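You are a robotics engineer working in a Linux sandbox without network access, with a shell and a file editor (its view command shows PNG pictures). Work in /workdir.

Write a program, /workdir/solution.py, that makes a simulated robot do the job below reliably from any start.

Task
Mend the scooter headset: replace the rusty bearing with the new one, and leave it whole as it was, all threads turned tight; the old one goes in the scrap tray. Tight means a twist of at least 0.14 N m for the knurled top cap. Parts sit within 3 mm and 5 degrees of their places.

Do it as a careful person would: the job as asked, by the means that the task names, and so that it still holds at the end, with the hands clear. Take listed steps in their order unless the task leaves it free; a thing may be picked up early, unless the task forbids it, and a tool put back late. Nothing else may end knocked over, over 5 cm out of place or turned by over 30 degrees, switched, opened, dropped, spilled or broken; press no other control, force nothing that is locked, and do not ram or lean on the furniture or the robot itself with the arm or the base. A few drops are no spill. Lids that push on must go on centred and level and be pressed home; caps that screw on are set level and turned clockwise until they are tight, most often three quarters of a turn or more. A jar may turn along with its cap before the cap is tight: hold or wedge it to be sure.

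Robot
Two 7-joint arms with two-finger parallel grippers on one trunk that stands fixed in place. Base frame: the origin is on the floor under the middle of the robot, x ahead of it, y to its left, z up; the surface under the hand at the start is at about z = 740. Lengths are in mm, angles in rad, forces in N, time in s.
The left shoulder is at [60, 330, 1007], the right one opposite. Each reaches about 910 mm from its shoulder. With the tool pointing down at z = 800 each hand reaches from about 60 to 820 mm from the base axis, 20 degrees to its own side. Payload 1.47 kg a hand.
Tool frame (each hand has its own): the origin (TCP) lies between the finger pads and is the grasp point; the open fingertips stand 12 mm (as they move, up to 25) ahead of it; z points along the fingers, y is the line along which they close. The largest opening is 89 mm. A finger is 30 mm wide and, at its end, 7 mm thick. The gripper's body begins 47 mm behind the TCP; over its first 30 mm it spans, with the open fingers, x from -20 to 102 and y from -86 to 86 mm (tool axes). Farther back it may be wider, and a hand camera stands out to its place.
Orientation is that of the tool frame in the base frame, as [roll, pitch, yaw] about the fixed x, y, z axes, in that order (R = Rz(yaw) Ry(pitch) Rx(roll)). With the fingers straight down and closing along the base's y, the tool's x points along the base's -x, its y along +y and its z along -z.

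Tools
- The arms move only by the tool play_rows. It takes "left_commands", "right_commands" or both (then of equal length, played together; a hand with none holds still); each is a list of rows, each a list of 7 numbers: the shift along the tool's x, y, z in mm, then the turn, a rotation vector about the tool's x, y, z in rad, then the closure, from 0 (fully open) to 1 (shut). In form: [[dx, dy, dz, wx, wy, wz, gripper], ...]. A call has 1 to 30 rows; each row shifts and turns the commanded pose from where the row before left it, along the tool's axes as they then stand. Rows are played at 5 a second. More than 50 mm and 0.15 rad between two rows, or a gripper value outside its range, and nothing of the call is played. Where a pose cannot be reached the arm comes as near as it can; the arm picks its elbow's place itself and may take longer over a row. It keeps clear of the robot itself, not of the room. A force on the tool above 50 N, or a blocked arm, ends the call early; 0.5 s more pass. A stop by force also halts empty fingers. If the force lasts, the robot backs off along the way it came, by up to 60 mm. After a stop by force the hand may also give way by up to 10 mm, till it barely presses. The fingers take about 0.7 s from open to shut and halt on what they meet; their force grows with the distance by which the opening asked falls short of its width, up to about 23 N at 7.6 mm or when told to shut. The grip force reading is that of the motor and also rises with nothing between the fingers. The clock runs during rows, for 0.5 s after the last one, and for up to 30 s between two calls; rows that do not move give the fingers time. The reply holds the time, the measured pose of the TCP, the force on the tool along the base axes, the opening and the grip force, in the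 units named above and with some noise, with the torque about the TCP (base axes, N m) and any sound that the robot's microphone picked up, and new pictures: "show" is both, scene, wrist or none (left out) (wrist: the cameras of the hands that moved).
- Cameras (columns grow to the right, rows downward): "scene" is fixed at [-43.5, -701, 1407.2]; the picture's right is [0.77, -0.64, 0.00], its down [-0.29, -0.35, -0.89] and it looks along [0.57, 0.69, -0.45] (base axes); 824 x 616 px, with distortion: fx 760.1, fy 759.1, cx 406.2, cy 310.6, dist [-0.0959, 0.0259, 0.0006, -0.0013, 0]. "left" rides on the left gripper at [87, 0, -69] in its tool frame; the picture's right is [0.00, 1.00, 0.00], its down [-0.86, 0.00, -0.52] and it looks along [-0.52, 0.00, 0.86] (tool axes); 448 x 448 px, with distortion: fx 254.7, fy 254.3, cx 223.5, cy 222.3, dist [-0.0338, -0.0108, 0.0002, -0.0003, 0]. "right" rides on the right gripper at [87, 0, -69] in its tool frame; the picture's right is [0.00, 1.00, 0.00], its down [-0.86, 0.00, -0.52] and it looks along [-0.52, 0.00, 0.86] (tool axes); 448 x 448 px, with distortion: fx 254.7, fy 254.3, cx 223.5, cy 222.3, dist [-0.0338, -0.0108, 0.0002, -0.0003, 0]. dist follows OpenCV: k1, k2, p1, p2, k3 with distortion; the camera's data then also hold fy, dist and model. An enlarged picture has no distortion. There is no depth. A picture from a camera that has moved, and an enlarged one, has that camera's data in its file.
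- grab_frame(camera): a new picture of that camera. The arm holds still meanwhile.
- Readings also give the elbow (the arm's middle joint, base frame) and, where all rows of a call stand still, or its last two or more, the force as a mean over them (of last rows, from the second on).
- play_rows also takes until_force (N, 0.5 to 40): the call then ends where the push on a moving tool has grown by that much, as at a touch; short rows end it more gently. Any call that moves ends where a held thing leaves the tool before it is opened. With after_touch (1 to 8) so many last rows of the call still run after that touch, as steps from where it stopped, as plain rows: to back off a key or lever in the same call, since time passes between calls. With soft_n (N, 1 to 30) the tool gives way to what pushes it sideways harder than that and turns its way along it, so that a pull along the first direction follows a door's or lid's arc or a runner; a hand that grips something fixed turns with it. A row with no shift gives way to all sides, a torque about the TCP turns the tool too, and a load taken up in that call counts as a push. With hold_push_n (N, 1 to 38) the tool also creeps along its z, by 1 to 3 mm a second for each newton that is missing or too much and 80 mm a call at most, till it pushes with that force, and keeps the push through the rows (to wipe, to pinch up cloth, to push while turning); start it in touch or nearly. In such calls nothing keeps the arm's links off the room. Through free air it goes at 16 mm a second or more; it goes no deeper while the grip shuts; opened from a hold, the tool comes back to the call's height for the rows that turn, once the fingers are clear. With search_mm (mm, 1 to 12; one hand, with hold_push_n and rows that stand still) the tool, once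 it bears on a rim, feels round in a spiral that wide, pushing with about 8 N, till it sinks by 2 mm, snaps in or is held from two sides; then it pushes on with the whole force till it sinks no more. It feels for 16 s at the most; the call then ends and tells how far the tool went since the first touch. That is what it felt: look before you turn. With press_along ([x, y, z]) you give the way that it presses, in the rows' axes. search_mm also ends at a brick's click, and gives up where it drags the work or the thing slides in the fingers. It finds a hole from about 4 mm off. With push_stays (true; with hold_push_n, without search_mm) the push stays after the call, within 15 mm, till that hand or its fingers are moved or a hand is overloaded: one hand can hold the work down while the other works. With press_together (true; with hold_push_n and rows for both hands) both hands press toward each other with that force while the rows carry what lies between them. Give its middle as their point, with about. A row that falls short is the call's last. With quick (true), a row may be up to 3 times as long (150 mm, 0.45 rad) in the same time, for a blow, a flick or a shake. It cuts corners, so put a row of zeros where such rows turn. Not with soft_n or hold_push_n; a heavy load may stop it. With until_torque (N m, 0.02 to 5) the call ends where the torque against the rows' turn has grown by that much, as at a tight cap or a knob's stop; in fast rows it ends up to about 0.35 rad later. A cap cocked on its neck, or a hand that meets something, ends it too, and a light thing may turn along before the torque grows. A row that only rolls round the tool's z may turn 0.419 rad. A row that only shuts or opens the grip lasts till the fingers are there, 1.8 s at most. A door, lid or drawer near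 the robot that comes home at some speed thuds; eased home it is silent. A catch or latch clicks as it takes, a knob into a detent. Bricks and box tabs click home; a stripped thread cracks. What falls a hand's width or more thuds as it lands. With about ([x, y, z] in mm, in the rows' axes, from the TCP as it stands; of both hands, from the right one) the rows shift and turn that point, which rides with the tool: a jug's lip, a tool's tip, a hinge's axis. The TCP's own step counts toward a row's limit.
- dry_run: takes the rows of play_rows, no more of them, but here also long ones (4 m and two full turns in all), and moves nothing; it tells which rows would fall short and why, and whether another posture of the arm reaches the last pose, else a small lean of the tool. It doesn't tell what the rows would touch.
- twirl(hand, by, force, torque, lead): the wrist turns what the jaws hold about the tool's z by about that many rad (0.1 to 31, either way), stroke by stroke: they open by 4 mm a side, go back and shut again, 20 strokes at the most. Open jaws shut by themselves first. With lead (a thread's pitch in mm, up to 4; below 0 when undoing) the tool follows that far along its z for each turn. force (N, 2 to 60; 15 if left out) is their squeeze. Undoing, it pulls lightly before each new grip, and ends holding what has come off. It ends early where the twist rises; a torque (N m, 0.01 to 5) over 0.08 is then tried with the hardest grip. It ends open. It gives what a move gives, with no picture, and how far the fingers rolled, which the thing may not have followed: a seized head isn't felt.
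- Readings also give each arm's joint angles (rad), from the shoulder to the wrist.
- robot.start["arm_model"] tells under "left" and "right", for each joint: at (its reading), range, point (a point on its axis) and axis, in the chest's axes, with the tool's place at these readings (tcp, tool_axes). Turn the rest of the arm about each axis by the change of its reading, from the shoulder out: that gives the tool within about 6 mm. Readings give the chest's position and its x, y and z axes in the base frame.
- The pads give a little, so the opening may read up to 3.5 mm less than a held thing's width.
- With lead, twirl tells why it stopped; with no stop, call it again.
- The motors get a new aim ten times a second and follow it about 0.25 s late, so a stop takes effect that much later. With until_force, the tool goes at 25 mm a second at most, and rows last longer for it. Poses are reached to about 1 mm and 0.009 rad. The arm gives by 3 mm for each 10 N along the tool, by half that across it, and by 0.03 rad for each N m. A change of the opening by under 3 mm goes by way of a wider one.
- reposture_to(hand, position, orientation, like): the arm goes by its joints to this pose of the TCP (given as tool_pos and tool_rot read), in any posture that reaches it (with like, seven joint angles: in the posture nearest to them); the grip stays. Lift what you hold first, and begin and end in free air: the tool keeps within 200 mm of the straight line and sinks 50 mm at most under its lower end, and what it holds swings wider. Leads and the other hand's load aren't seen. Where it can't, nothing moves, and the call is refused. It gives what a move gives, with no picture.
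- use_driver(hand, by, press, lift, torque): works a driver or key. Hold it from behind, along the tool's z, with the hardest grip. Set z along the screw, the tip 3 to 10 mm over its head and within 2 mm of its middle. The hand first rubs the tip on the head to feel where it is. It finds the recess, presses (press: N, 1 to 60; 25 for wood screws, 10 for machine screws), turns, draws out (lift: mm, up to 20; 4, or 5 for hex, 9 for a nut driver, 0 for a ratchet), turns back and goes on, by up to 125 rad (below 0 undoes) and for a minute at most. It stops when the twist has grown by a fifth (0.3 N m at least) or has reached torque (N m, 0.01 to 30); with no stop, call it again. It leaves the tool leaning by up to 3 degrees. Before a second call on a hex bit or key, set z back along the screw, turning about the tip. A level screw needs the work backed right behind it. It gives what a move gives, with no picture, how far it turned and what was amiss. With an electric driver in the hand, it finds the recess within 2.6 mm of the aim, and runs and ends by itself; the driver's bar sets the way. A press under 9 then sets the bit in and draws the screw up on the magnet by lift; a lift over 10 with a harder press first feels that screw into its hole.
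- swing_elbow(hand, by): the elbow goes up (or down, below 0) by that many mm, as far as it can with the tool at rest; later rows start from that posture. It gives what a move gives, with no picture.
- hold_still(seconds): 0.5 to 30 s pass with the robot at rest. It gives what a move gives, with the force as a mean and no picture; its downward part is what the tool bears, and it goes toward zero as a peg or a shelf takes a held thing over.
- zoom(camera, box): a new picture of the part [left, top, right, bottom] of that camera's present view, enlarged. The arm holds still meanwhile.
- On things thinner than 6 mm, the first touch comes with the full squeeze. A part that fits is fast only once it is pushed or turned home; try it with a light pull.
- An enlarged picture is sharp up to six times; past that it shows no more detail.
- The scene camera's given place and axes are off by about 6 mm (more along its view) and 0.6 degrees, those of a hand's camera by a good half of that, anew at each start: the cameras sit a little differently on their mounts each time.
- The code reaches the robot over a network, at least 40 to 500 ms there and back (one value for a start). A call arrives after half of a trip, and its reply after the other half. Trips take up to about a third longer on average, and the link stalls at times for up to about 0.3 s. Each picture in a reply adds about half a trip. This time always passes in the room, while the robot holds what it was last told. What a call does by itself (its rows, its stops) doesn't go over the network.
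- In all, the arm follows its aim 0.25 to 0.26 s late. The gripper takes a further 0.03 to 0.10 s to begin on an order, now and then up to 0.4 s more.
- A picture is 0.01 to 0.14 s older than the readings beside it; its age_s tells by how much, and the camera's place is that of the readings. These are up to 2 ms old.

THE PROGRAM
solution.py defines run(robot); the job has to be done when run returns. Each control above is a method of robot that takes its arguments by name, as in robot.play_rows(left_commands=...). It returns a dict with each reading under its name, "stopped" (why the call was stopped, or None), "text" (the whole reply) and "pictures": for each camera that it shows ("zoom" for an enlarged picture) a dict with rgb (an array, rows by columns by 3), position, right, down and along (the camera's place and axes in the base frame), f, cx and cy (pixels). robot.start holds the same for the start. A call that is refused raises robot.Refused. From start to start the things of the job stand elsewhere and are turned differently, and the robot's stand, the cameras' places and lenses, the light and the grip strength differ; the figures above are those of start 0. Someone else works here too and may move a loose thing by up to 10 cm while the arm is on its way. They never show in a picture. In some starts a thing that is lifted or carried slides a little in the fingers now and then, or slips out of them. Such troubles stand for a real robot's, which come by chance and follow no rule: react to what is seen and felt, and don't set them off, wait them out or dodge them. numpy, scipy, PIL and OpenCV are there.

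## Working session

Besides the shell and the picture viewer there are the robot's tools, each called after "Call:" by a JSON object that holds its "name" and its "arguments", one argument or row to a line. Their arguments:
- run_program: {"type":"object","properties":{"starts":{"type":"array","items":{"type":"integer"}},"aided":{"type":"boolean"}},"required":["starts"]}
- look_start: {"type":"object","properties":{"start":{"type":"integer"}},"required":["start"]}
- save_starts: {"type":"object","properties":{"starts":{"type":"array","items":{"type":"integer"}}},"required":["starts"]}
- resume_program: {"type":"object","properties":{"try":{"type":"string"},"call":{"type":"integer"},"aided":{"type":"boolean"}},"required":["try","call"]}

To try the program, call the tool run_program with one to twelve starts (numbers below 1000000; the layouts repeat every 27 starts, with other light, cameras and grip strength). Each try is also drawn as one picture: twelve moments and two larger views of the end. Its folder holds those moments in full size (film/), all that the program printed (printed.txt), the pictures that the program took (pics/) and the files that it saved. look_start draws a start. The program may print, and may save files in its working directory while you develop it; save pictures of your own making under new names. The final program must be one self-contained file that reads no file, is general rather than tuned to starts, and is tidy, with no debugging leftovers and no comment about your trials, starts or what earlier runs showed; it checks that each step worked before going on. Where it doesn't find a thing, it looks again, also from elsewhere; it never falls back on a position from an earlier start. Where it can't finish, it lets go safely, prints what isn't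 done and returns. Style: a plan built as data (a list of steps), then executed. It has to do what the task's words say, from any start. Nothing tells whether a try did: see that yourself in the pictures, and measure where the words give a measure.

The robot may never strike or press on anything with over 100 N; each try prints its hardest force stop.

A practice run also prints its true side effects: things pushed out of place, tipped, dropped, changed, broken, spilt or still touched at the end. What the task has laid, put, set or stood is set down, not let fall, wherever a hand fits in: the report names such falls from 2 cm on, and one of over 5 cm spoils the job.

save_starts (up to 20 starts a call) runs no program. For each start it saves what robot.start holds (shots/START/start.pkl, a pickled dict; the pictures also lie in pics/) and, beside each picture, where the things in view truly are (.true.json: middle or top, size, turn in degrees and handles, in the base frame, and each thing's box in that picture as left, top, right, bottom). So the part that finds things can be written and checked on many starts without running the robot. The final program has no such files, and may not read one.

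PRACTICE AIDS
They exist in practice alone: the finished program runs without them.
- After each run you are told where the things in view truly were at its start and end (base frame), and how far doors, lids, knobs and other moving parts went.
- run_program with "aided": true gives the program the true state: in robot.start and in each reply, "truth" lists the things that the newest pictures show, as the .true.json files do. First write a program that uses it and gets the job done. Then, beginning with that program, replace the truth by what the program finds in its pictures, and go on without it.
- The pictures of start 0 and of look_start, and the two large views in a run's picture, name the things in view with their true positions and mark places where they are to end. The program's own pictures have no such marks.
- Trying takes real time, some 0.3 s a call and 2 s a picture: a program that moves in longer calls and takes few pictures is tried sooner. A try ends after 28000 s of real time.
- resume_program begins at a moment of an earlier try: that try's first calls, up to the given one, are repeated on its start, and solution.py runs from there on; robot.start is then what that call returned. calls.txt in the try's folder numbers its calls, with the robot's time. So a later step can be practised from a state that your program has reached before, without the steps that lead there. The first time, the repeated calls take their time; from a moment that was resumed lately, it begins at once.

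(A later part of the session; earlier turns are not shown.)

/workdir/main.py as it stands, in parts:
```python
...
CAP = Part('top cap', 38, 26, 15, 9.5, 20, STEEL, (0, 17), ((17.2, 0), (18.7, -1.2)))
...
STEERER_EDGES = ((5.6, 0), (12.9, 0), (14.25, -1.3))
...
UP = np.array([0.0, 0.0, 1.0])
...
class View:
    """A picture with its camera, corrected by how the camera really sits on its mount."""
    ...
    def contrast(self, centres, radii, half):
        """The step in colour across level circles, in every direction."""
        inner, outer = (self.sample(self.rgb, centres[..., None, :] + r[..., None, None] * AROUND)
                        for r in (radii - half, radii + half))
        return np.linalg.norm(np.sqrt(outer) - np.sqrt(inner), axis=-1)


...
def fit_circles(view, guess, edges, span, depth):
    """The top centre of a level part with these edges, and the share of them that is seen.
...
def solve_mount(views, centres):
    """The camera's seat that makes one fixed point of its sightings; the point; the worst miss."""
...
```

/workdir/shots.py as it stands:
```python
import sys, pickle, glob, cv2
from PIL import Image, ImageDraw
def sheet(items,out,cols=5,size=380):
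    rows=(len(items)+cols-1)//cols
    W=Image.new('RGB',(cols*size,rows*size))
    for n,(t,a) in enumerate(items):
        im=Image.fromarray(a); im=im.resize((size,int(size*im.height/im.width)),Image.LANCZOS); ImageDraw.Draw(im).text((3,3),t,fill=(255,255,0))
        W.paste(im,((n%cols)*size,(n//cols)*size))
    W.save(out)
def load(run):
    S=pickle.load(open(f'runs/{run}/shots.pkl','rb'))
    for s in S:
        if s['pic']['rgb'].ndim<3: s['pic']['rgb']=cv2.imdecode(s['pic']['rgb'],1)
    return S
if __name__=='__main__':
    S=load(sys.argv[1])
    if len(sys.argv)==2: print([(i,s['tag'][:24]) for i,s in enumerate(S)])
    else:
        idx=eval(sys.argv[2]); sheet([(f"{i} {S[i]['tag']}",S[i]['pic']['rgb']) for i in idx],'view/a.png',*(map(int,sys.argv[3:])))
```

```bash
cd /workdir; wc runs/014_start3/log.txt; cat runs/014_start3/printed.txt | tail -20; grep -n -v '^ ' runs/014_start3/log.txt | cut -c1-200 | sed -n 1,60p
```

```text
  385  7000 51194 runs/014_start3/log.txt
  ! call 325 t629.9 close_on:centring<pick_up:centring: the fingers did not close on the centring ring
Could not fit the centring ring: the fingers did not close on the centring ring.
calls 325 pics 51 t 629.9
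1:1 t1.7 rest_left_arm reposture_to  p[367.4, -134.4, 1206.2] h180.0 w88.8 F[0.6, 0.5, 0.8] T0.04 q[1.03, -0.3, -0.35, 1.63, -0.1, 1.79, -2.47] 
2:2 t3.7 find_headset reposture_to  p[400.6, -156.7, 1227.4] h89.8 w88.8 F[0.7, -1.1, 0.0] T-0.02 q[0.06, -0.42, -0.05, 1.92, 0.77, 1.61, -1.51] 
3:3 t4.8 find_headset 2  p[400.1, -157.2, 1227.5] h89.9 w88.8 F[-0.19, -0.12, -0.03] T-0.03 q[0.06, -0.42, -0.05, 1.92, 0.77, 1.62, -1.51] 
4:4 t6.2 find_headset 3  p[399.7, -155.7, 1227.6] h89.9 w88.8 F[0.0, 0.05, -0.11] T-0.01 q[0.06, -0.42, -0.05, 1.92, 0.77, 1.61, -1.51] 
5:5 PIC 0 find_headset
6:6 t8.3 find_headset 5  p[511.1, -146.9, 1207.8] h90.0 w88.8 F[0.31, 0.23, 0.04] T0.03 q[0.08, -0.07, -0.05, 1.63, 0.78, 1.55, -1.55] 
7:7 PIC 1 find_headset
8:8 t10.6 find_headset 6  p[618.4, -49.5, 1149.7] h90.3 w88.8 F[0.86, 0.44, -0.23] T-0.04 q[0.18, 0.34, 0.04, 1.3, 0.77, 1.37, -1.48] 
9:9 PIC 2 find_headset
12:10 t14.2 travel:purple<calibrate:top 12  p[616.9, -34.9, 1136.8] h28.0 w88.8 F[0.0, 0.27, 0.0] T0.0 q[0.41, 0.0, 0.08, 1.91, 0.0, 0.45, -0.0] 
13:11 t17.1 calibrate:top<find_headset 11  p[617.5, -27.8, 1118.1] h-37.5 w88.8 F[-0.26, -0.68, 0.25] T0.01 q[0.68, 0.39, 0.1, 1.31, -0.84, 1.38, 1.57] 
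14:12 PIC 3 calibrate:top<find_headset
15:13 t19.4 calibrate:top<find_headset 6  p[624.0, -32.8, 1112.0] h-22.0 w88.8 F[-0.36, 0.25, 0.37] T0.04 q[0.45, 0.44, 0.21, 1.13, -0.39, 1.4, 1.04] 
16:14 PIC 4 calibrate:top<find_headset
17:15 t23.5 calibrate:top<find_headset 15  p[623.6, -29.6, 1111.7] h77.9 w88.8 F[-0.08, -0.26, 0.29] T0.0 q[0.05, 0.47, 0.51, 1.14, 0.05, 1.36, -0.88] 
18:16 PIC 5 calibrate:top<find_headset
19:17 t26.4 calibrate:top<find_headset 9  p[616.0, -35.2, 1118.6] h28.0 w88.8 F[-0.11, -0.24, 0.41] T0.02 q[0.04, 0.01, 0.45, 1.96, -0.02, 0.39, 0.01] 
20:18 PIC 6 calibrate:top<find_headset
21:19 t29.5 calibrate:top<find_headset 10  p[623.0, -38.0, 1117.8] h89.8 w88.8 F[-0.24, 0.04, -0.03] T0.0 q[-0.12, 0.38, 0.46, 1.39, 0.63, 1.22, -1.44] 
22:20 PIC 7 calibrate:top<find_headset
35:21 t33.4 travel:purple<clamp_heading 5  p[620.8, -38.3, 1124.8] h90.3 w88.8 F[0.1, 0.09, 0.13] T0.0 q[-0.12, 0.37, 0.46, 1.38, 0.62, 1.23, -1.43] 
36:22 PIC 8 clamp_heading<find_headset
38:23 t36.1 travel:purple<overlook 8  p[511.2, -98.7, 1146.1] h89.8 w88.8 F[-0.35, -0.41, 0.16] T0.03 q[-0.28, -0.09, 0.4, 1.82, 0.83, 1.36, -1.6] 
39:24 PIC 9 overlook<find_tray
41:25 t38.3 travel:purple<overlook 5  p[512.2, -99.2, 1144.9] h89.8 w88.8 F[-0.1, 0.13, -0.02] T-0.02 q[-0.28, -0.09, 0.4, 1.82, 0.83, 1.36, -1.6] 
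42:26 PIC 10 overlook<search:new
44:27 PIC 11 search:new
46:28 t40.9 unscrew_cap<take:top 3  p[512.2, -99.2, 1144.9] h89.8 w55.8 F[0.18, -0.07, 0.1] T-0.02 q[-0.28, -0.09, 0.4, 1.82, 0.83, 1.36, -1.6] 
47:29 t44.3 travel:top<unscrew_cap 13  p[625.4, -31.4, 1109.2] h27.8 w55.8 F[0.47, 0.04, -0.36] T0.04 q[0.08, 0.33, 0.52, 1.37, -0.2, 1.14, 0.11] 
48:30 t46.2 unscrew_cap<take:top 4 {'until_force': 8} p[623.1, -30.5, 1090.4] h27.8 w55.8 F[-0.4, 0.04, 0.08] T0.01 q[0.07, 0.32, 0.52, 1.44, -0.2, 1.08, 0.12] 
49:31 t47.5 regrip_cap<unscrew_cap 3  p[623.1, -30.5, 1090.4] h27.9 w55.8 F[-0.12, 0.06, 0.18] T0.0 q[0.07, 0.32, 0.52, 1.44, -0.2, 1.08, 0.12] 
50:32 t50.5 regrip_cap<unscrew_cap 11  p[624.5, -34.0, 1089.7] h-32.0 w55.8 F[-0.16, 0.26, 0.12] T0.0 q[0.4, 0.48, 0.3, 1.14, -0.47, 1.43, 1.26] 
51:33 t51.8 regrip_cap<unscrew_cap 3  p[624.6, -34.0, 1088.8] h-31.9 w55.8 F[0.22, -0.05, -0.09] T0.02 q[0.4, 0.48, 0.3, 1.12, -0.47, 1.44, 1.26] 
52:34 t53.1 regrip_cap<unscrew_cap 3  p[623.7, -33.3, 1089.7] h-31.9 w55.8 F[-0.41, -0.11, -0.04] T0.0 q[0.4, 0.48, 0.3, 1.12, -0.47, 1.44, 1.26] 
53:35 t54.5 regrip_cap<unscrew_cap 3  p[624.7, -33.9, 1088.5] h-31.9 w55.8 F[-0.06, 0.24, 0.24] T-0.02 q[0.4, 0.48, 0.3, 1.12, -0.47, 1.44, 1.26] 
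54:36 t56.2 regrip_cap<unscrew_cap 3  p[624.6, -35.1, 1088.8] h-32.5 w37.1 F[-0.29, -1.45, 0.2] T0.0 q[0.41, 0.49, 0.3, 1.12, -0.47, 1.45, 1.26] 
55:37 t60.5 unscrew_cap<take:top 18  p[621.1, -30.9, 1089.3] h88.0 w37.1 F[-0.55, -5.57, 0.73] T-0.02 q[-0.1, 0.55, 0.75, 1.16, -0.07, 1.36, -1.0] 
56:38 t62.1 unscrew_cap<take:top 12 {'until_force': np.float64(5.73)} p[622.1, -30.8, 1089.3] h88.0 w37.1 F[-1.0, -5.6, -0.7] T-0.02 q[-0.1, 0.56, 0.74, 1.14, -0.07, 1.38, -1.0] ["stopped in row 4 (ri
57:39 t63.2 unscrew_cap<take:top 2  p[621.9, -30.8, 1089.3] h88.0 w37.1 F[-0.21, -5.88, 0.23] T-0.01 q[-0.1, 0.56, 0.74, 1.14, -0.07, 1.37, -1.0] 
58:40 t65.6 regrip_cap<unscrew_cap 3  p[621.7, -30.8, 1089.3] h88.2 w56.6 F[-0.11, -0.39, 0.03] T-0.01 q[-0.1, 0.56, 0.74, 1.15, -0.07, 1.37, -1.0] 
59:41 t70.2 regrip_cap<unscrew_cap 19  p[623.9, -30.8, 1090.1] h-32.0 w56.6 F[0.07, 0.28, -0.21] T-0.03 q[0.41, 0.49, 0.3, 1.11, -0.46, 1.44, 1.26] 
60:42 t71.5 regrip_cap<unscrew_cap 3  p[624.8, -33.7, 1089.0] h-32.1 w56.6 F[0.14, -0.3, -0.17] T-0.04 q[0.41, 0.49, 0.3, 1.12, -0.47, 1.44, 1.26] 
61:43 t72.8 regrip_cap<unscrew_cap 3  p[623.6, -34.2, 1089.9] h-32.1 w56.6 F[-0.44, -0.32, -0.26] T-0.04 q[0.41, 0.48, 0.3, 1.13, -0.47, 1.44, 1.26] 
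62:44 t74.2 regrip_cap<unscrew_cap 3  p[624.5, -34.1, 1089.2] h-32.1 w56.6 F[0.09, -0.27, 0.21] T-0.01 q[0.41, 0.48, 0.3, 1.12, -0.47, 1.44, 1.26] 
63:45 t75.9 regrip_cap<unscrew_cap 3  p[625.1, -34.9, 1089.7] h-31.9 w37.5 F[-0.17, -1.89, 0.13] T-0.01 q[0.4, 0.48, 0.3, 1.13, -0.46, 1.44, 1.25] 
64:46 t80.2 unscrew_cap<take:top 18  p[621.3, -30.8, 1090.1] h87.8 w37.5 F[-0.99, -5.43, 1.78] T-0.06 q[-0.08, 0.55, 0.72, 1.14, -0.07, 1.38, -1.0] 
65:47 t81.9 unscrew_cap<take:top 12 {'until_force': np.float64(6.78)} p[621.5, -30.8, 1090.1] h87.8 w37.5 F[-0.5, -2.8, -0.6] T0.01 q[-0.08, 0.55, 0.72, 1.13, -0.07, 1.38, -1.0] ["stopped in row 5 (ri
66:48 t83.0 unscrew_cap<take:top 2  p[621.7, -30.8, 1090.1] h87.8 w37.5 F[-0.87, -5.01, 0.27] T0.03 q[-0.08, 0.55, 0.72, 1.14, -0.07, 1.38, -1.0] 
67:49 t85.0 regrip_cap<unscrew_cap 3  p[621.5, -30.8, 1090.2] h87.9 w55.5 F[0.07, -0.19, 0.1] T-0.01 q[-0.08, 0.55, 0.72, 1.14, -0.06, 1.38, -1.0] 
68:50 t89.5 regrip_cap<unscrew_cap 19  p[624.0, -31.0, 1090.0] h-31.8 w55.5 F[0.28, -0.12, -0.35] T0.01 q[0.42, 0.48, 0.28, 1.12, -0.46, 1.44, 1.25] 
69:51 t90.8 regrip_cap<unscrew_cap 3  p[624.7, -33.7, 1090.0] h-32.4 w55.5 F[0.06, -0.43, -0.42] T0.0 q[0.42, 0.48, 0.28, 1.12, -0.46, 1.44, 1.26] 
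70:52 t92.2 regrip_cap<unscrew_cap 3  p[624.2, -33.9, 1089.3] h-31.7 w55.5 F[-0.07, -0.16, -0.27] T-0.01 q[0.42, 0.48, 0.28, 1.12, -0.46, 1.44, 1.25] 
71:53 t93.5 regrip_cap<unscrew_cap 3  p[624.3, -33.7, 1090.4] h-32.3 w55.5 F[0.08, -0.01, -0.15] T-0.03 q[0.42, 0.49, 0.28, 1.11, -0.46, 1.45, 1.25] 
72:54 t95.2 regrip_cap<unscrew_cap 3  p[624.4, -34.4, 1090.6] h-32.3 w38.1 F[-0.2, -1.16, 0.4] T-0.01 q[0.42, 0.49, 0.28, 1.11, -0.46, 1.45, 1.25] 
73:55 t99.5 unscrew_cap<take:top 18  p[622.1, -31.4, 1091.1] h88.1 w38.1 F[-0.93, -6.6, 2.05] T-0.08 q[-0.07, 0.55, 0.7, 1.14, -0.05, 1.38, -1.01] 
74:56 t101.2 unscrew_cap<take:top 12 {'until_force': np.float64(7.05)} p[622.1, -31.3, 1091.1] h88.3 w38.1 F[-0.9, -3.7, 1.0] T-0.01 q[-0.07, 0.55, 0.7, 1.13, -0.05, 1.38, -1.01] ["stopped in row 5 (r
75:57 t102.3 unscrew_cap<take:top 2  p[622.3, -31.4, 1091.1] h88.2 w38.1 F[-0.76, -4.92, 0.68] T0.01 q[-0.07, 0.55, 0.7, 1.14, -0.04, 1.38, -1.02] 
76:58 t104.9 regrip_cap<unscrew_cap 3  p[622.0, -31.4, 1091.1] h88.3 w55.7 F[-0.09, -0.23, -0.09] T-0.01 q[-0.07, 0.55, 0.7, 1.14, -0.04, 1.38, -1.02] 
77:59 t109.4 regrip_cap<unscrew_cap 19  p[624.0, -30.4, 1090.1] h-32.5 w55.7 F[0.33, 0.1, -0.03] T0.0 q[0.43, 0.48, 0.26, 1.12, -0.45, 1.44, 1.26] 
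78:60 t110.8 regrip_cap<unscrew_cap 3  p[624.7, -34.1, 1090.5] h-32.0 w55.7 F[-0.17, -0.02, 0.0] T-0.02 q[0.43, 0.49, 0.26, 1.11, -0.45, 1.44, 1.24] 
```

```bash
cd /workdir; grep -n -E '^ |PIC|!!!' runs/014_start3/log.txt | cut -c1-170; echo; sed -n 345,385p runs/014_start3/log.txt | cut -c1-230
```

```text
5:5 PIC 0 find_headset
7:7 PIC 1 find_headset
9:9 PIC 2 find_headset
10:      spot_ring top cap [621.7, -31.1, 1056.7] d[2.0, 12.0, 0.0] score 1.00
11:      fit_circles [622.39, -31.93, 1068.72] d[0.6, -0.9, 12.0] share 0.77
14:12 PIC 3 calibrate:top<find_headset
16:14 PIC 4 calibrate:top<find_headset
18:16 PIC 5 calibrate:top<find_headset
20:18 PIC 6 calibrate:top<find_headset
22:20 PIC 7 calibrate:top<find_headset
23:      fit_circles [621.36, -33.35, 1068.28] d[-1.0, -1.4, -0.4] share 0.64
24:      fit_circles [620.96, -32.78, 1069.69] d[-1.4, -0.9, 1.0] share 0.58
25:      fit_circles [622.34, -33.06, 1069.85] d[-0.0, -1.1, 1.1] share 0.65
26:      fit_circles [622.82, -32.56, 1071.38] d[0.4, -0.6, 2.7] share 0.57
27:      fit_circles [622.61, -31.91, 1069.88] d[0.2, 0.0, 1.2] share 0.67
28:      solve_mount [-0.68 -0.12 -2.33] [-0.02 -0.04  0.07] [ 621.74  -32.29 1072.17] miss 0.32
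29:      fit_circles [621.17, -32.58, 1073.39] d[-0.6, -0.3, 1.2] share 0.61
30:      fit_circles [621.71, -31.95, 1071.78] d[-0.0, 0.3, -0.4] share 0.60
31:      fit_circles [621.64, -32.25, 1072.44] d[-0.1, 0.0, 0.3] share 0.72
32:      fit_circles [621.69, -32.33, 1072.73] d[-0.1, -0.0, 0.6] share 0.49
33:      fit_circles [621.77, -32.41, 1072.23] d[0.0, -0.1, 0.1] share 0.65
34:      solve_mount [-0.46 -0.01 -1.67] [-0.   -0.12  0.21] [ 621.61  -32.26 1071.9 ] miss 0.42
36:22 PIC 8 clamp_heading<find_headset
37:      lug_heading -90.1
39:24 PIC 9 overlook<find_tray
40:      tray_corners [605.1, 170.9, 776.9] [99.0, 134.0]
42:26 PIC 10 overlook<search:new
43:      spot_ring new bearing [461.4, 117.9, 764.9] d[-90.0, 230.0, 0.0] score 0.50
44:27 PIC 11 search:new
45:      spot_ring new bearing [460.4, 118.9, 764.9] d[-1.0, 1.0, 0.0] score 0.89
154:136 PIC 12 see_in_hand:top<take:top
155:      fit_circles [622.57, -29.78, 1095.86] d[0.9, 1.5, 0.6] share 0.51
157:138 PIC 13 see_in_hand:top<set_down:top
158:      fit_circles [471.53, -20.19, 848.67] d[0.9, 1.6, 0.2] share 0.59
164:144 PIC 14 put_aside:top
165:      spot_ring top cap [470.6, -22.9, 777.9] d[-1.0, -1.0, 0.0] score 1.00
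168:147 PIC 15 calibrate:bar
170:149 PIC 16 calibrate:bar
172:151 PIC 17 calibrate:bar
174:153 PIC 18 calibrate:bar
176:155 PIC 19 calibrate:bar
177:      fit_circles [621.99, -31.49, 1055.38] d[0.4, 0.8, -2.5] share 0.59
178:      fit_circles [621.01, -31.3, 1055.3] d[-0.6, 1.0, -2.6] share 0.77
179:      fit_circles [621.93, -32.91, 1055.61] d[0.3, -0.6, -2.3] share 0.84
180:      fit_circles [621.97, -32.08, 1050.97] d[0.4, 0.2, -6.9] share 0.47
181:      fit_circles [622.29, -32.1, 1051.13] d[0.7, 0.2, -6.8] share 0.52
182:      solve_mount [-0.81 -1.31 -5.05] [-0.05 -0.05  0.06] [ 622.22  -31.73 1057.22] miss 0.39
183:      fit_circles [622.78, -31.88, 1055.12] d[0.6, -0.1, -2.1] share 0.44
184:      fit_circles [622.7, -31.89, 1058.39] d[0.5, -0.2, 1.2] share 0.77
185:      fit_circles [622.23, -31.11, 1058.73] d[0.0, 0.6, 1.5] share 0.84
186:      fit_circles [622.21, -31.97, 1054.23] d[-0.0, -0.2, -3.0] share 0.52
187:      fit_circles [621.99, -31.09, 1058.77] d[-0.2, 0.6, 1.6] share 0.58
188:      solve_mount [-0.84 -1.08 -6.03] [-0.04 -0.01  0.01] [ 622.18  -31.84 1058.14] miss 0.46
190:157 PIC 20 clamp_heading<pull_off:bar
191:      lug_heading -90.4
193:159 PIC 21 shows_on_top:bar<pull_off:bar
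203:169 PIC 22 see_in_hand:bar<take:bar
204:      fit_circles [623.08, -31.72, 1111.67] d[0.9, -0.2, 2.4] share 0.95
206:171 PIC 23 see_in_hand:bar<set_down:bar
207:      fit_circles [472.16, -132.62, 873.43] d[0.8, 0.2, 2.7] share 0.95
213:177 PIC 24 put_aside:bar
214:      spot_ring bar clamp [474.0, -131.5, 792.1] d[2.0, 0.0, 0.0] score 0.88
216:179 PIC 25 shows_on_top:purple<pull_off:purple
228:191 PIC 26 see_in_hand:purple<take:purple
229:      fit_circles [622.47, -32.71, 1081.0] d[0.6, -0.5, 2.1] share 0.60
231:193 PIC 27 see_in_hand:purple<set_down:purple
232:      fit_circles [472.07, -211.23, 830.57] d[0.8, -0.4, 2.5] share 0.82
238:199 PIC 28 put_aside:purple
239:      spot_ring purple spacer [471.8, -210.5, 761.8] d[0.0, 1.0, 0.0] score 0.94
241:201 PIC 29 shows_on_top:gold<pull_off:gold
253:213 PIC 30 see_in_hand:gold<take:gold
254:      fit_circles [622.3, -32.47, 1078.54] d[0.9, -0.3, -0.2] share 0.58
256:215 PIC 31 see_in_hand:gold<set_down:gold
257:      fit_circles [471.58, -270.61, 830.54] d[0.8, -0.1, 2.6] share 0.81
263:221 PIC 32 put_aside:gold
264:      spot_ring gold spacer [472.7, -272.5, 761.8] d[1.0, -1.0, 0.0] score 0.99
266:223 PIC 33 shows_on_top:dust<pull_off:dust
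277:234 PIC 34 see_in_hand:dust<take:dust
278:      fit_circles [623.36, -31.94, 1083.37] d[0.6, -0.8, 3.0] share 0.97
280:236 PIC 35 see_in_hand:dust<set_down:dust
281:      fit_circles [471.8, 48.07, 835.06] d[0.9, -0.5, 3.6] share 0.97
287:242 PIC 36 put_aside:dust
288:      spot_ring dust cover [472.4, 47.5, 762.7] d[0.0, -1.0, 0.0] score 0.91
290:244 PIC 37 shows_on_top:centring<pull_off:centring
302:256 PIC 38 see_in_hand:centring<take:centring
303:      fit_circles [622.29, -31.85, 1080.22] d[1.1, -0.2, 1.1] share 0.88
305:258 PIC 39 see_in_hand:centring<set_down:centring
306:      fit_circles [471.75, -331.86, 828.52] d[0.8, 0.3, 1.7] share 0.92
312:264 PIC 40 put_aside:centring
313:      spot_ring centring ring [471.5, -332.5, 761.1] d[0.0, -1.0, 0.0] score 0.96
315:266 PIC 41 shows_on_top:rusty<pull_off:rusty
327:278 PIC 42 see_in_hand:rusty<take:rusty
328:      fit_circles [622.78, -31.95, 1079.07] d[0.7, -0.0, 1.9] share 0.55
330:280 PIC 43 scrap:rusty
331:      tray_corners [607.1, 177.9, 776.9] [130.0, 100.0]
332:281 PIC 44 see_in_hand:rusty<set_down:rusty
333:      fit_circles [605.3, 171.94, 848.45] d[-0.5, 0.7, 2.4] share 0.47
339:287 PIC 45 scrap:rusty
340:      fit_circles [607.88, 177.77, 767.56] d[0.8, -0.1, 2.4] share 0.84
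343:290 PIC 46 locate:new<pick_up:new
344:      spot_ring new bearing [462.4, 117.9, 764.9] d[2.0, -1.0, 0.0] score 0.65
345:      fit_circles [461.97, 117.71, 772.57] d[-0.5, -0.2, 7.7] share 0.77
351:296 PIC 47 see_in_hand:new<take:new
352:      fit_circles [462.88, 117.82, 797.6] d[0.8, -0.0, 1.9] share 0.78
355:299 PIC 48 see_in_hand:new<thread_on:new
356:      fit_circles [622.63, -31.13, 1072.83] d[0.9, 0.5, 1.8] share 0.80
365:308 PIC 49 shows_on_top:new<fit:new
368:311 PIC 50 locate:centring<pick_up:centring
369:      spot_ring centring ring [471.6, -332.4, 761.1] d[0.0, -1.0, 0.0] score 0.97
370:      fit_circles [471.65, -332.01, 763.31] d[0.0, 0.4, 2.2] share 0.89
385:!!! the fingers did not close on the centring ring

      fit_circles [461.97, 117.71, 772.57] d[-0.5, -0.2, 7.7] share 0.77
291 t570.3 close_on:new<pick_up:new 3  p[460.8, 112.7, 834.9] h90.2 w59.5 F[-0.15, -0.11, 0.06] T0.02 q[-0.21, 0.72, 1.02, 2.15, 0.44, 0.12, -1.47] 
292 t573.1 close_on:new<pick_up:new 7 {'until_force': 8} p[461.5, 111.2, 792.1] h90.2 w59.5 F[-0.24, 0.25, 0.16] T-0.02 q[-0.18, 0.84, 0.98, 2.13, 0.4, 0.05, -1.52] 
293 t574.4 close_on:new<pick_up:new 3  p[462.3, 111.3, 793.2] h89.6 w59.5 F[0.2, -0.25, -0.13] T-0.04 q[-0.19, 0.85, 0.99, 2.14, 0.4, 0.03, -1.52] 
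294 t576.0 close_on:new<pick_up:new 3  p[462.3, 111.3, 793.2] h89.6 w41.5 F[-0.09, 0.18, -0.15] T-0.02 q[-0.19, 0.85, 0.99, 2.14, 0.4, 0.03, -1.52] 
295 t577.7 pick_up:new<take:new 5  p[462.0, 111.4, 817.8] h89.6 w41.5 F[-0.31, -0.3, 0.06] T-0.01 q[-0.22, 0.78, 1.02, 2.15, 0.42, 0.07, -1.48] 
296 PIC 47 see_in_hand:new<take:new
      fit_circles [462.88, 117.82, 797.6] d[0.8, -0.0, 1.9] share 0.78
297 t582.4 travel:new<fit:new 17  p[621.7, -37.7, 1111.4] h89.9 w41.5 F[-0.19, -0.29, -0.21] T0.03 q[-0.53, 0.55, 1.08, 1.44, 0.26, 1.1, -1.25] 
298 t583.8 thread_on:new<fit:new 3  p[621.6, -37.7, 1093.2] h89.9 w41.5 F[-0.08, -0.14, -0.46] T-0.01 q[-0.55, 0.55, 1.08, 1.49, 0.27, 1.05, -1.28] 
299 PIC 48 see_in_hand:new<thread_on:new
      fit_circles [622.63, -31.13, 1072.83] d[0.9, 0.5, 1.8] share 0.80
300 t585.7 thread_on:new<fit:new 3  p[621.2, -38.3, 1088.5] h89.8 w41.5 F[0.02, -0.34, -0.56] T0.0 q[-0.55, 0.55, 1.08, 1.5, 0.28, 1.05, -1.29] 
301 t587.0 thread_on:new<fit:new 3  p[621.1, -38.6, 1089.6] h89.8 w41.5 F[0.04, -0.11, -0.17] T-0.04 q[-0.55, 0.55, 1.08, 1.5, 0.28, 1.05, -1.29] 
302 t589.5 thread_on:new<fit:new 9 {'until_force': 3.5} p[620.9, -38.5, 1078.3] h89.8 w41.5 F[-0.4, -0.01, -0.53] T-0.01 q[-0.56, 0.55, 1.08, 1.53, 0.28, 1.02, -1.31] 
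303 t594.4 thread_on:new<fit:new 21 {'until_force': 6} p[622.1, -38.6, 1008.1] h89.8 w41.5 F[0.1, 0.6, 0.1] T0.04 q[-0.56, 0.61, 1.05, 1.66, 0.28, 0.87, -1.39] ["stopped in row 20 (right hand): the force on the tool changed by as 
304 t595.5 thread_on:new<fit:new 2  p[622.0, -38.4, 1008.1] h89.8 w41.5 F[-0.08, -0.19, -0.29] T0.03 q[-0.56, 0.61, 1.05, 1.66, 0.28, 0.87, -1.39] 
305 t597.0 fit:new 3  p[622.1, -38.4, 1008.1] h89.8 w59.7 F[0.12, 0.15, -0.07] T0.03 q[-0.56, 0.61, 1.05, 1.66, 0.28, 0.87, -1.39] 
306 t599.4 fit:new 8  p[621.8, -38.9, 1114.7] h89.8 w59.7 F[-0.2, 0.0, 0.04] T-0.01 q[-0.53, 0.53, 1.07, 1.43, 0.28, 1.11, -1.26] 
307 t601.3 travel:purple<shows_on_top:new 6  p[621.7, -88.8, 1114.4] h89.8 w59.7 F[-0.26, -0.41, -0.06] T0.02 q[-0.66, 0.5, 1.09, 1.47, 0.32, 1.17, -1.34] 
308 PIC 49 shows_on_top:new<fit:new
309 t603.0 pick_up:centring<take:centring 3  p[621.8, -88.6, 1114.5] h89.8 w54.8 F[0.0, 0.14, -0.19] T0.01 q[-0.66, 0.5, 1.09, 1.47, 0.32, 1.17, -1.34] 
310 t607.3 travel:centring<locate:centring 18  p[471.2, -335.4, 834.9] h90.1 w54.8 F[0.16, -0.02, -0.72] T0.03 q[-1.34, 0.44, 1.02, 2.29, 0.47, 0.95, -2.23] 
311 PIC 50 locate:centring<pick_up:centring
      spot_ring centring ring [471.6, -332.4, 761.1] d[0.0, -1.0, 0.0] score 0.97
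      fit_circles [471.65, -332.01, 763.31] d[0.0, 0.4, 2.2] share 0.89
312 t609.1 close_on:centring<pick_up:centring 3  p[471.2, -335.3, 835.0] h90.1 w54.8 F[0.03, 0.16, -0.13] T0.02 q[-1.34, 0.44, 1.02, 2.29, 0.47, 0.95, -2.23] 
313 t612.1 close_on:centring<pick_up:centring 7 {'until_force': 8} p[472.3, -339.0, 786.6] h90.1 w54.1 F[0.19, 0.39, -0.02] T0.03 q[-1.25, 0.57, 0.91, 2.28, 0.39, 0.83, -2.24] 
314 t613.5 close_on:centring<pick_up:centring 3  p[471.3, -338.2, 787.9] h89.6 w54.9 F[-0.13, -0.12, -0.26] T0.02 q[-1.25, 0.56, 0.92, 2.3, 0.4, 0.82, -2.23] 
315 t614.8 close_on:centring<pick_up:centring 3  p[472.3, -338.6, 787.8] h90.1 w54.9 F[-0.08, -0.17, -0.46] T-0.03 q[-1.25, 0.57, 0.92, 2.28, 0.4, 0.83, -2.24] 
316 t616.2 close_on:centring<pick_up:centring 3  p[471.2, -338.6, 788.0] h90.2 w54.4 F[0.18, -0.12, -0.21] T0.02 q[-1.25, 0.56, 0.92, 2.29, 0.39, 0.83, -2.24] 
317 t618.0 close_on:centring<pick_up:centring 3  p[471.8, -339.3, 788.3] h90.1 w0.0 F[-0.14, 0.29, 0.28] T0.01 q[-1.25, 0.56, 0.92, 2.29, 0.39, 0.83, -2.23] 
318 t619.7 close_on:centring<pick_up:centring 3  p[471.3, -338.9, 788.1] h90.1 w54.9 F[0.01, 0.22, 0.13] T0.0 q[-1.25, 0.56, 0.92, 2.29, 0.4, 0.83, -2.24] 
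319 t621.0 close_on:centring<pick_up:centring 3 {'until_force': 8} p[472.3, -338.8, 788.2] h90.1 w54.9 F[-0.09, 0.14, -0.13] T0.02 q[-1.25, 0.57, 0.92, 2.28, 0.4, 0.84, -2.24] 
320 t622.4 close_on:centring<pick_up:centring 3  p[470.9, -338.0, 789.3] h89.5 w54.9 F[-0.41, 0.14, 0.04] T-0.02 q[-1.26, 0.56, 0.93, 2.3, 0.41, 0.82, -2.24] 
321 t623.7 close_on:centring<pick_up:centring 3  p[472.0, -338.5, 788.6] h90.1 w54.9 F[-0.01, 0.02, 0.22] T0.02 q[-1.25, 0.56, 0.92, 2.29, 0.4, 0.83, -2.24] 
322 t625.1 close_on:centring<pick_up:centring 3  p[471.1, -338.2, 788.4] h90.1 w54.9 F[0.1, -0.07, -0.04] T0.0 q[-1.25, 0.57, 0.92, 2.29, 0.4, 0.84, -2.24] 
323 t626.8 close_on:centring<pick_up:centring 3  p[471.1, -338.2, 788.3] h90.1 w0.2 F[0.03, -0.19, 0.27] T-0.05 q[-1.25, 0.57, 0.92, 2.28, 0.4, 0.84, -2.24] 
324 t628.6 close_on:centring<pick_up:centring 3  p[471.2, -338.4, 788.5] h90.2 w55.3 F[0.0, 0.07, 0.11] T0.0 q[-1.25, 0.57, 0.92, 2.28, 0.4, 0.84, -2.24] 
325 t629.9 close_on:centring<pick_up:centring 3  p[471.6, -338.7, 812.7] h90.2 w55.6 F[-0.03, 0.36, 0.48] T0.02 q[-1.29, 0.5, 0.96, 2.28, 0.43, 0.9, -2.23] 
!!! the fingers did not close on the centring ring
```

```bash
cd /workdir; ls runs/014_start3; cat runs/014_start3/*.txt | grep -i -E 'truth|true|side' | head -5 | cut -c1-600; python3 - <<'E'
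from shots import load
S=load('014_start3')
for i in (2,3,20,50):
    print(i,S[i]['tag'],[(t['name'],t.get('middle',t.get('top')),t.get('size')) for t in (S[i]['truth'] or [])])
E
```

```text
calls.txt
film
film.png
log.txt
pics
printed.txt
shots.pkl
solution.py
137 t287.2 travel:top<put_aside:top 14  p[470.7, -18.7, 865.8] h89.7 w37.5 F[0.16, 0.44, -0.8] T-0.01 q[0.06, 0.21, 0.52, 2.2, 0.34, 0.6, -1.27] 
139 t289.2 set_down:top<put_aside:top 4  p[471.5, -20.1, 824.7] h90.2 w37.5 F[0.05, 0.16, -0.66] T-0.02 q[0.07, 0.3, 0.52, 2.23, 0.33, 0.49, -1.31] 
140 t292.4 set_down:top<put_aside:top 14 {'until_force': 2.5} p[470.6, -21.7, 794.5] h89.7 w37.5 F[-0.8, 0.3, -0.1] T-0.06 q[0.08, 0.38, 0.5, 2.24, 0.32, 0.4, -1.31] ["stopped in row 12 (right hand): the force on the tool changed by as much as was asked; the commanded pose now lies on the row's line, as far along as the tool g"]
141 t293.6 set_down:top<put_aside:top 2  p[470.6, -21.7, 794.5] h89.7 w37.5 F[-0.13, 0.05, 0.28] T0.0 q[0.08, 0.38, 0.5, 2.24, 0.32, 0.4, -1.31] 
142 t295.1 set_down:top<put_aside:top 3  p[470.7, -21.7, 794.5] h89.7 w55.7 F[-0.02, -0.09, -0.22] T-0.04 q[0.08, 0.38, 0.5, 2.24, 0.32, 0.4, -1.31] 
2 find_headset [('new bearing', None, [42.0, 42.0, 9.0]), ('black dust cover', None, [48.0, 48.0, 11.0]), ('gold headset spacer', None, [36.0, 35.0, 10.0]), ('purple headset spacer', None, [36.0, 35.0, 10.0]), ('orange bar clamp', None, [53.0, 40.0, 40.0]), ('knurled top cap', None, [38.0, 38.0, 26.0]), ('rusty bearing', None, [42.0, 42.0, 9.0]), ('scrap tray', [606.0, 176.0, 756.0], [120.0, 90.0]), ('teal scooter', None, [535.0, 100.0, 301.0]), ('repair board', None, [860.0, 320.0, 94.0])]
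3 calibrate:top<find_headset [('new bearing', None, [42.0, 42.0, 9.0]), ('black dust cover', None, [48.0, 48.0, 11.0]), ('gold headset spacer', None, [36.0, 35.0, 10.0]), ('purple headset spacer', None, [36.0, 35.0, 10.0]), ('orange bar clamp', None, [53.0, 40.0, 40.0]), ('knurled top cap', None, [38.0, 38.0, 26.0]), ('rusty bearing', None, [42.0, 42.0, 9.0]), ('scrap tray', [606.0, 176.0, 756.0], [120.0, 90.0]), ('teal scooter', None, [535.0, 100.0, 301.0]), ('repair board', None, [860.0, 320.0, 94.0]), ('scrap tray', None, [130.0, 100.0, 25.0]), ('headset leaflet', None, [420.0, 193.0, 265.0])]
20 clamp_heading<pull_off:bar [('new bearing', None, [42.0, 42.0, 9.0]), ('black dust cover', None, [48.0, 48.0, 11.0]), ('gold headset spacer', None, [36.0, 35.0, 10.0]), ('purple headset spacer', None, [36.0, 35.0, 10.0]), ('orange bar clamp', None, [53.0, 40.0, 40.0]), ('knurled top cap', None, [38.0, 38.0, 26.0]), ('rusty bearing', None, [42.0, 42.0, 9.0]), ('scrap tray', [606.0, 177.0, 756.0], [120.0, 90.0]), ('teal scooter', None, [535.0, 100.0, 301.0]), ('repair board', None, [860.0, 320.0, 94.0]), ('scrap tray', None, [130.0, 100.0, 25.0]), ('headset leaflet', None, [420.0, 193.0, 265.0])]
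50 locate:centring<pick_up:centring [('new bearing', None, [42.0, 42.0, 9.0]), ('blue centring ring', None, [38.0, 37.0, 9.0]), ('black dust cover', None, [48.0, 48.0, 11.0]), ('gold headset spacer', None, [36.0, 35.0, 10.0]), ('purple headset spacer', None, [36.0, 35.0, 10.0]), ('orange bar clamp', None, [53.0, 40.0, 40.0]), ('knurled top cap', None, [38.0, 38.0, 26.0]), ('rusty bearing', None, [42.0, 42.0, 9.0]), ('scrap tray', [606.0, 177.0, 756.0], [120.0, 90.0]), ('teal scooter', None, [535.0, 100.0, 301.0]), ('repair board', None, [860.0, 320.0, 94.0]), ('headset leaflet', None, [420.0, 193.0, 265.0])]
```

```bash
cd /workdir; python3 shots.py 014_start3 "[3,4,5,6,7,15,16,17,18,19,22,48,49,50,12]" 5 360
```

```text
(no output)
```

View /workdir/view/a.png

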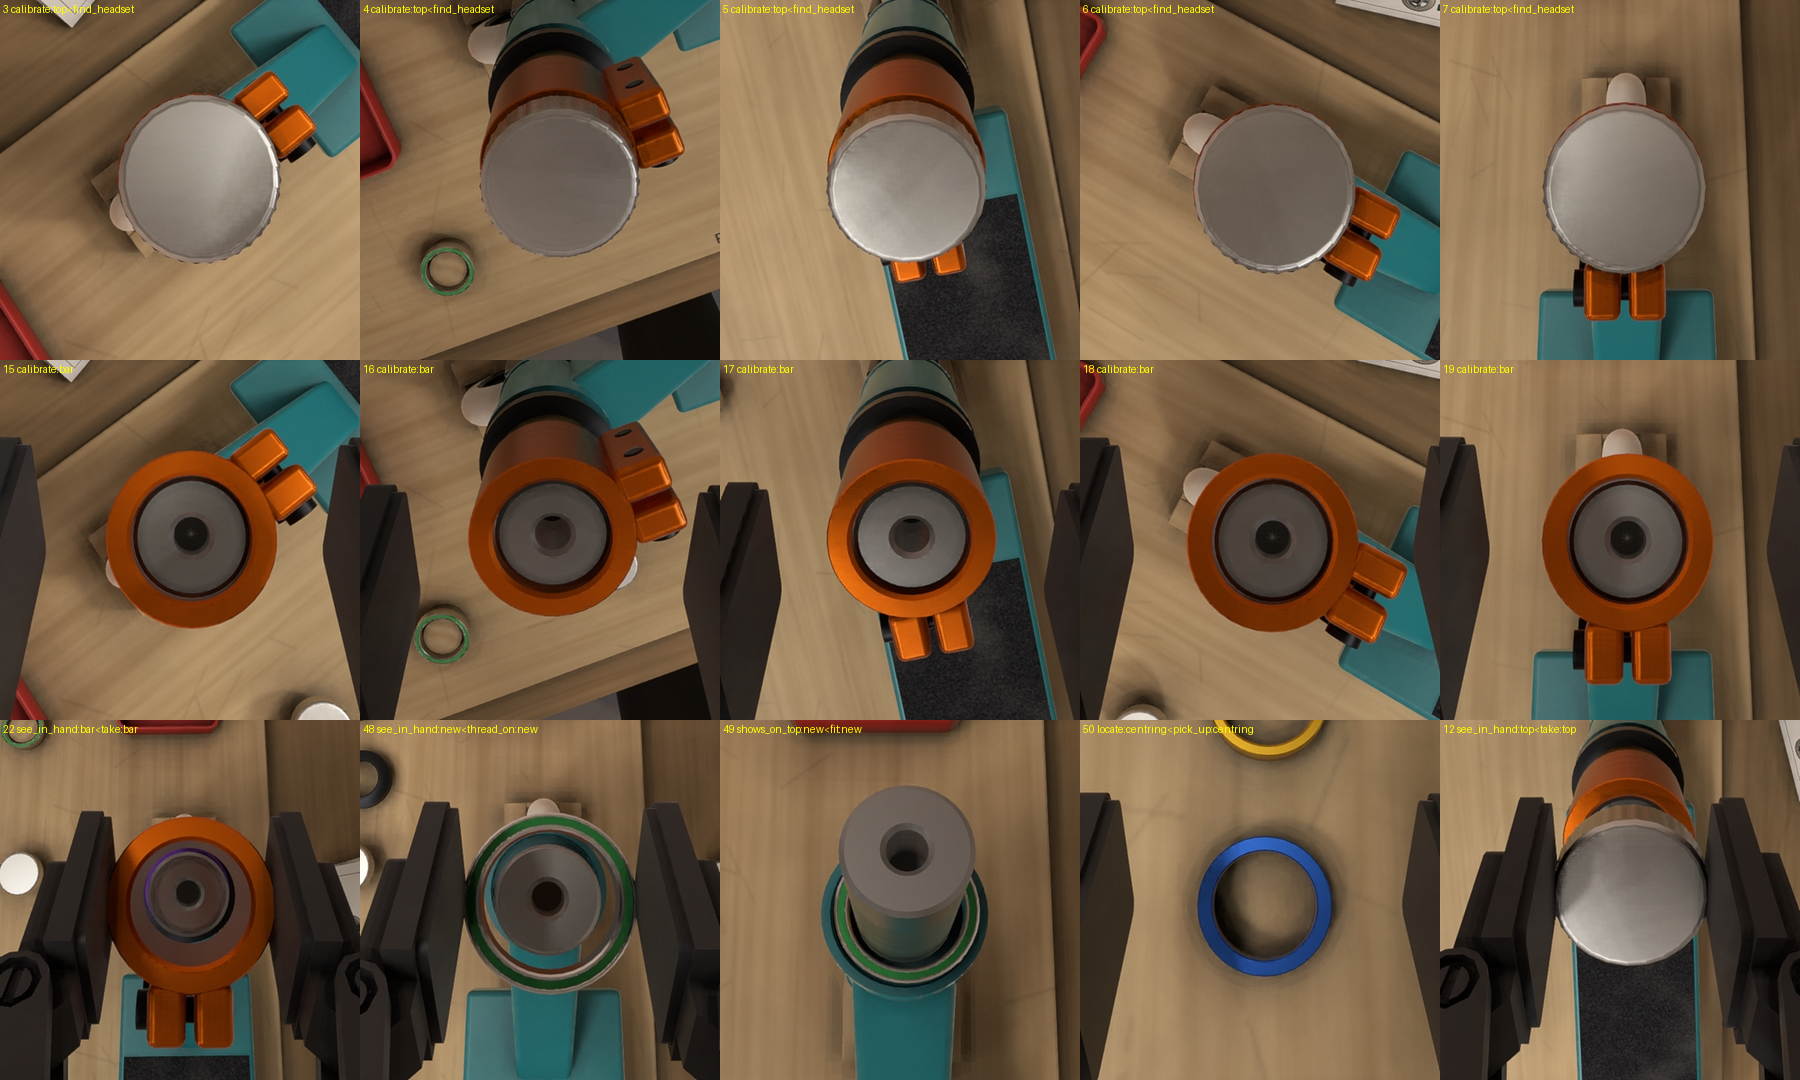

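```bash
cd /workdir; cat > t8.py <<'E'
import numpy as np, sys
from main import *
from shots import load
import matplotlib; matplotlib.use('Agg'); import matplotlib.pyplot as plt
np.set_printoptions(precision=2,suppress=True,linewidth=150)
fig,ax=plt.subplots(4,1,figsize=(16,14))
for k,run in enumerate(('014_start3','014_start9')):
    S=load(run)
    cal=[s for s in S if s['tag'].startswith('calibrate:bar')]
    cap=[s for s in S if s['tag'].startswith('calibrate:top')]
    print(run,len(cal),len(cap))
    for name,shots,edges,seat in (('steerer',cal,STEERER_EDGES,0),('steer2',cal,STEERER_EDGES[:2],0),('outer',cal,((20.25,0),),1),('outer+15.6',cal,((20.25,0),(15.6,0)),1),('outer+st',cal,((20.25,1),(5.6,0),(12.9,0)),0),('cap',cap,CAP.edges,15),('cap in',cap,CAP.edges[:1],15)):
        if not shots: continue
        mount=S[13]['mount'] if len(S)>13 else S[-1]['mount']; centre=S[12]['top']+seat*UP
        for span,depth in ((2,4),(1,2),(0.5,2)):
            views=[View(s['pic'],mount) for s in shots]
            fits=[fit_circles(v,centre,edges,span,depth) for v in views]
            mount,centre,miss=solve_mount(views,[f[0] for f in fits])
        print(f'{name:10}',mount[:3],np.degrees(mount[3:]),centre-seat*UP,round(miss,2),np.array([f[1] for f in fits]),np.array([f[0][2]-centre[2] for f in fits]))
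        if name in('outer','cap'):
            r=np.arange(3,22,0.05)
            for s in shots:
                v=View(s['pic'],mount); c=fit_circles(v,centre,edges,1,0)[0]
                ax[2*k+(name=='cap')].plot(r,np.median(v.contrast(c,r,0.2),axis=-1))
for a in ax: a.set_xticks(np.arange(3,22.1,0.5)); a.grid()
plt.tight_layout(); plt.savefig('view/a.png',dpi=90)
E
python3 t8.py
```

```text
Traceback (most recent call last):
  File "/workdir/t8.py", line 4, in <module>
    import matplotlib; matplotlib.use('Agg'); import matplotlib.pyplot as plt
    ^^^^^^^^^^^^^^^^^
ModuleNotFoundError: No module named 'matplotlib'
```

```bash
cd /workdir; cat > t8.py <<'E'
import numpy as np, sys
from main import *
from shots import load
from scipy.signal import find_peaks
np.set_printoptions(precision=2,suppress=True,linewidth=170)
for k,run in enumerate(('014_start3','014_start9')):
    S=load(run)
    cal=[s for s in S if s['tag'].startswith('calibrate:bar')]
    cap=[s for s in S if s['tag'].startswith('calibrate:top')]
    print(run,len(cal),len(cap))
    for name,shots,edges,seat in (('steerer',cal,STEERER_EDGES,0),('steer2',cal,STEERER_EDGES[:2],0),('outer',cal,((20.25,0),),1),('outer+15.6',cal,((20.25,0),(15.6,0)),1),('outer+st',cal,((20.25,1),(5.6,0),(12.9,0)),0),('cap',cap,CAP.edges,15),('cap in',cap,CAP.edges[:1],15)):
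        if not shots: continue
        mount=S[12]['mount']; centre=S[12]['top']+seat*UP
        for span,depth in ((2,4),(1,2),(0.5,2)):
            views=[View(s['pic'],mount) for s in shots]
            fits=[fit_circles(v,centre,edges,span,depth) for v in views]
            mount,centre,miss=solve_mount(views,[f[0] for f in fits])
        print(f'{name:10}',mount[:3],np.degrees(mount[3:]),centre-seat*UP,round(miss,2),np.array([f[1] for f in fits]),np.array([f[0][2]-centre[2] for f in fits]))
        if name in('outer','cap'):
            r=np.arange(3,22,0.05)
            for s in shots:
                v=View(s['pic'],mount); c=fit_circles(v,centre,edges,1,0)[0]
                p=np.median(v.contrast(c,r,0.2),axis=-1); i=find_peaks(p,height=0.025,prominence=0.015)[0]
                print('      ',[f'{r[j]:.2f}:{p[j]:.2f}' for j in i])
E
python3 t8.py
```

```text
014_start3 5 5
steerer    [-1.03 -0.06 -2.03] [-0.01  0.02 -0.04] [ 622.18  -31.75 1056.02] 0.18 [0.85 0.66 0.73 0.81 0.84] [-0.17 -0.3   0.26 -0.14  0.17]
steer2     [-1.05  0.1  -1.58] [-0.    0.03 -0.06] [ 622.16  -31.72 1056.11] 0.18 [0.83 0.88 0.99 0.77 0.94] [ 0.19 -0.36 -0.08  0.17 -0.05]
outer      [-1.05 -0.48 -3.66] [-0.01  0.02 -0.05] [ 622.03  -31.67 1056.94] 0.21 [0.97 0.96 0.94 0.97 0.97] [ 0.19 -0.17  0.12 -0.27 -0.24]
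       ['4.35:0.21', '5.55:0.03', '13.00:0.40', '13.75:0.28', '14.00:0.18', '14.40:0.20', '15.50:0.06', '20.30:0.27']
       ['4.70:0.05', '14.20:0.16', '14.55:0.14', '15.50:0.07', '20.25:0.34']
       ['4.85:0.06', '13.90:0.16', '14.20:0.19', '14.70:0.14', '15.55:0.15', '20.05:0.21', '20.30:0.26']
       ['3.60:0.05', '4.35:0.21', '5.60:0.03', '12.85:0.32', '13.75:0.27', '14.10:0.22', '14.20:0.22', '14.35:0.22', '15.55:0.09', '20.10:0.29', '20.30:0.26']
       ['3.75:0.06', '4.35:0.26', '5.55:0.08', '12.90:0.44', '13.80:0.34', '14.40:0.24', '15.55:0.10', '20.10:0.27']
outer+15.6 [-1.08 -0.54 -3.76] [-0.01  0.03 -0.06] [ 622.05  -31.66 1056.93] 0.2 [0.7  0.75 0.79 0.79 0.75] [ 0.29 -0.04 -0.03 -0.07 -0.05]
outer+st   [-1.06 -0.08 -2.  ] [-0.01  0.02 -0.06] [ 622.13  -31.71 1056.07] 0.19 [0.87 0.71 0.79 0.8  0.91] [-0.18  0.19  0.35 -0.36 -0.34]
cap        [-0.67 -0.04 -1.79] [-0.02 -0.07  0.12] [ 621.6   -32.21 1057.11] 0.29 [0.63 0.42 0.72 0.55 0.67] [-0.06  0.33  0.04  0.17 -0.55]
       ['17.20:0.10', '17.60:0.08', '18.55:0.20']
       ['17.85:0.08']
       ['17.10:0.17', '17.50:0.15', '18.90:0.06']
       ['17.35:0.09', '18.15:0.23', '18.60:0.18']
       ['17.05:0.11', '17.65:0.08', '18.50:0.22']
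cap in     [-0.87  2.34  6.72] [-0.   -0.12  0.21] [ 621.63  -31.91 1056.56] 0.59 [0.75 0.83 0.86 0.82 0.82] [-3.84  1.16  0.32  1.92  2.1 ]
014_start9 0 5
cap        [-2.24 -0.4   4.82] [ 0.04 -0.11  0.11] [ 471.54   15.1  1056.09] 0.26 [0.63 0.68 0.68 0.51 0.53] [ 1.23 -0.55  1.77  1.59  1.79]
       ['17.25:0.09', '18.05:0.09', '18.55:0.19']
       ['17.15:0.06', '18.05:0.11', '18.90:0.07']
       ['17.15:0.12', '17.70:0.13', '18.90:0.09']
       ['17.25:0.06', '18.20:0.20']
       ['17.05:0.08', '18.50:0.19']
cap in     [-2.55  2.34 12.65] [ 0.07 -0.03 -0.01] [ 471.86   15.07 1057.01] 0.15 [0.68 0.93 0.85 0.78 0.82] [1.22 0.53 0.18 1.18 1.24]
```

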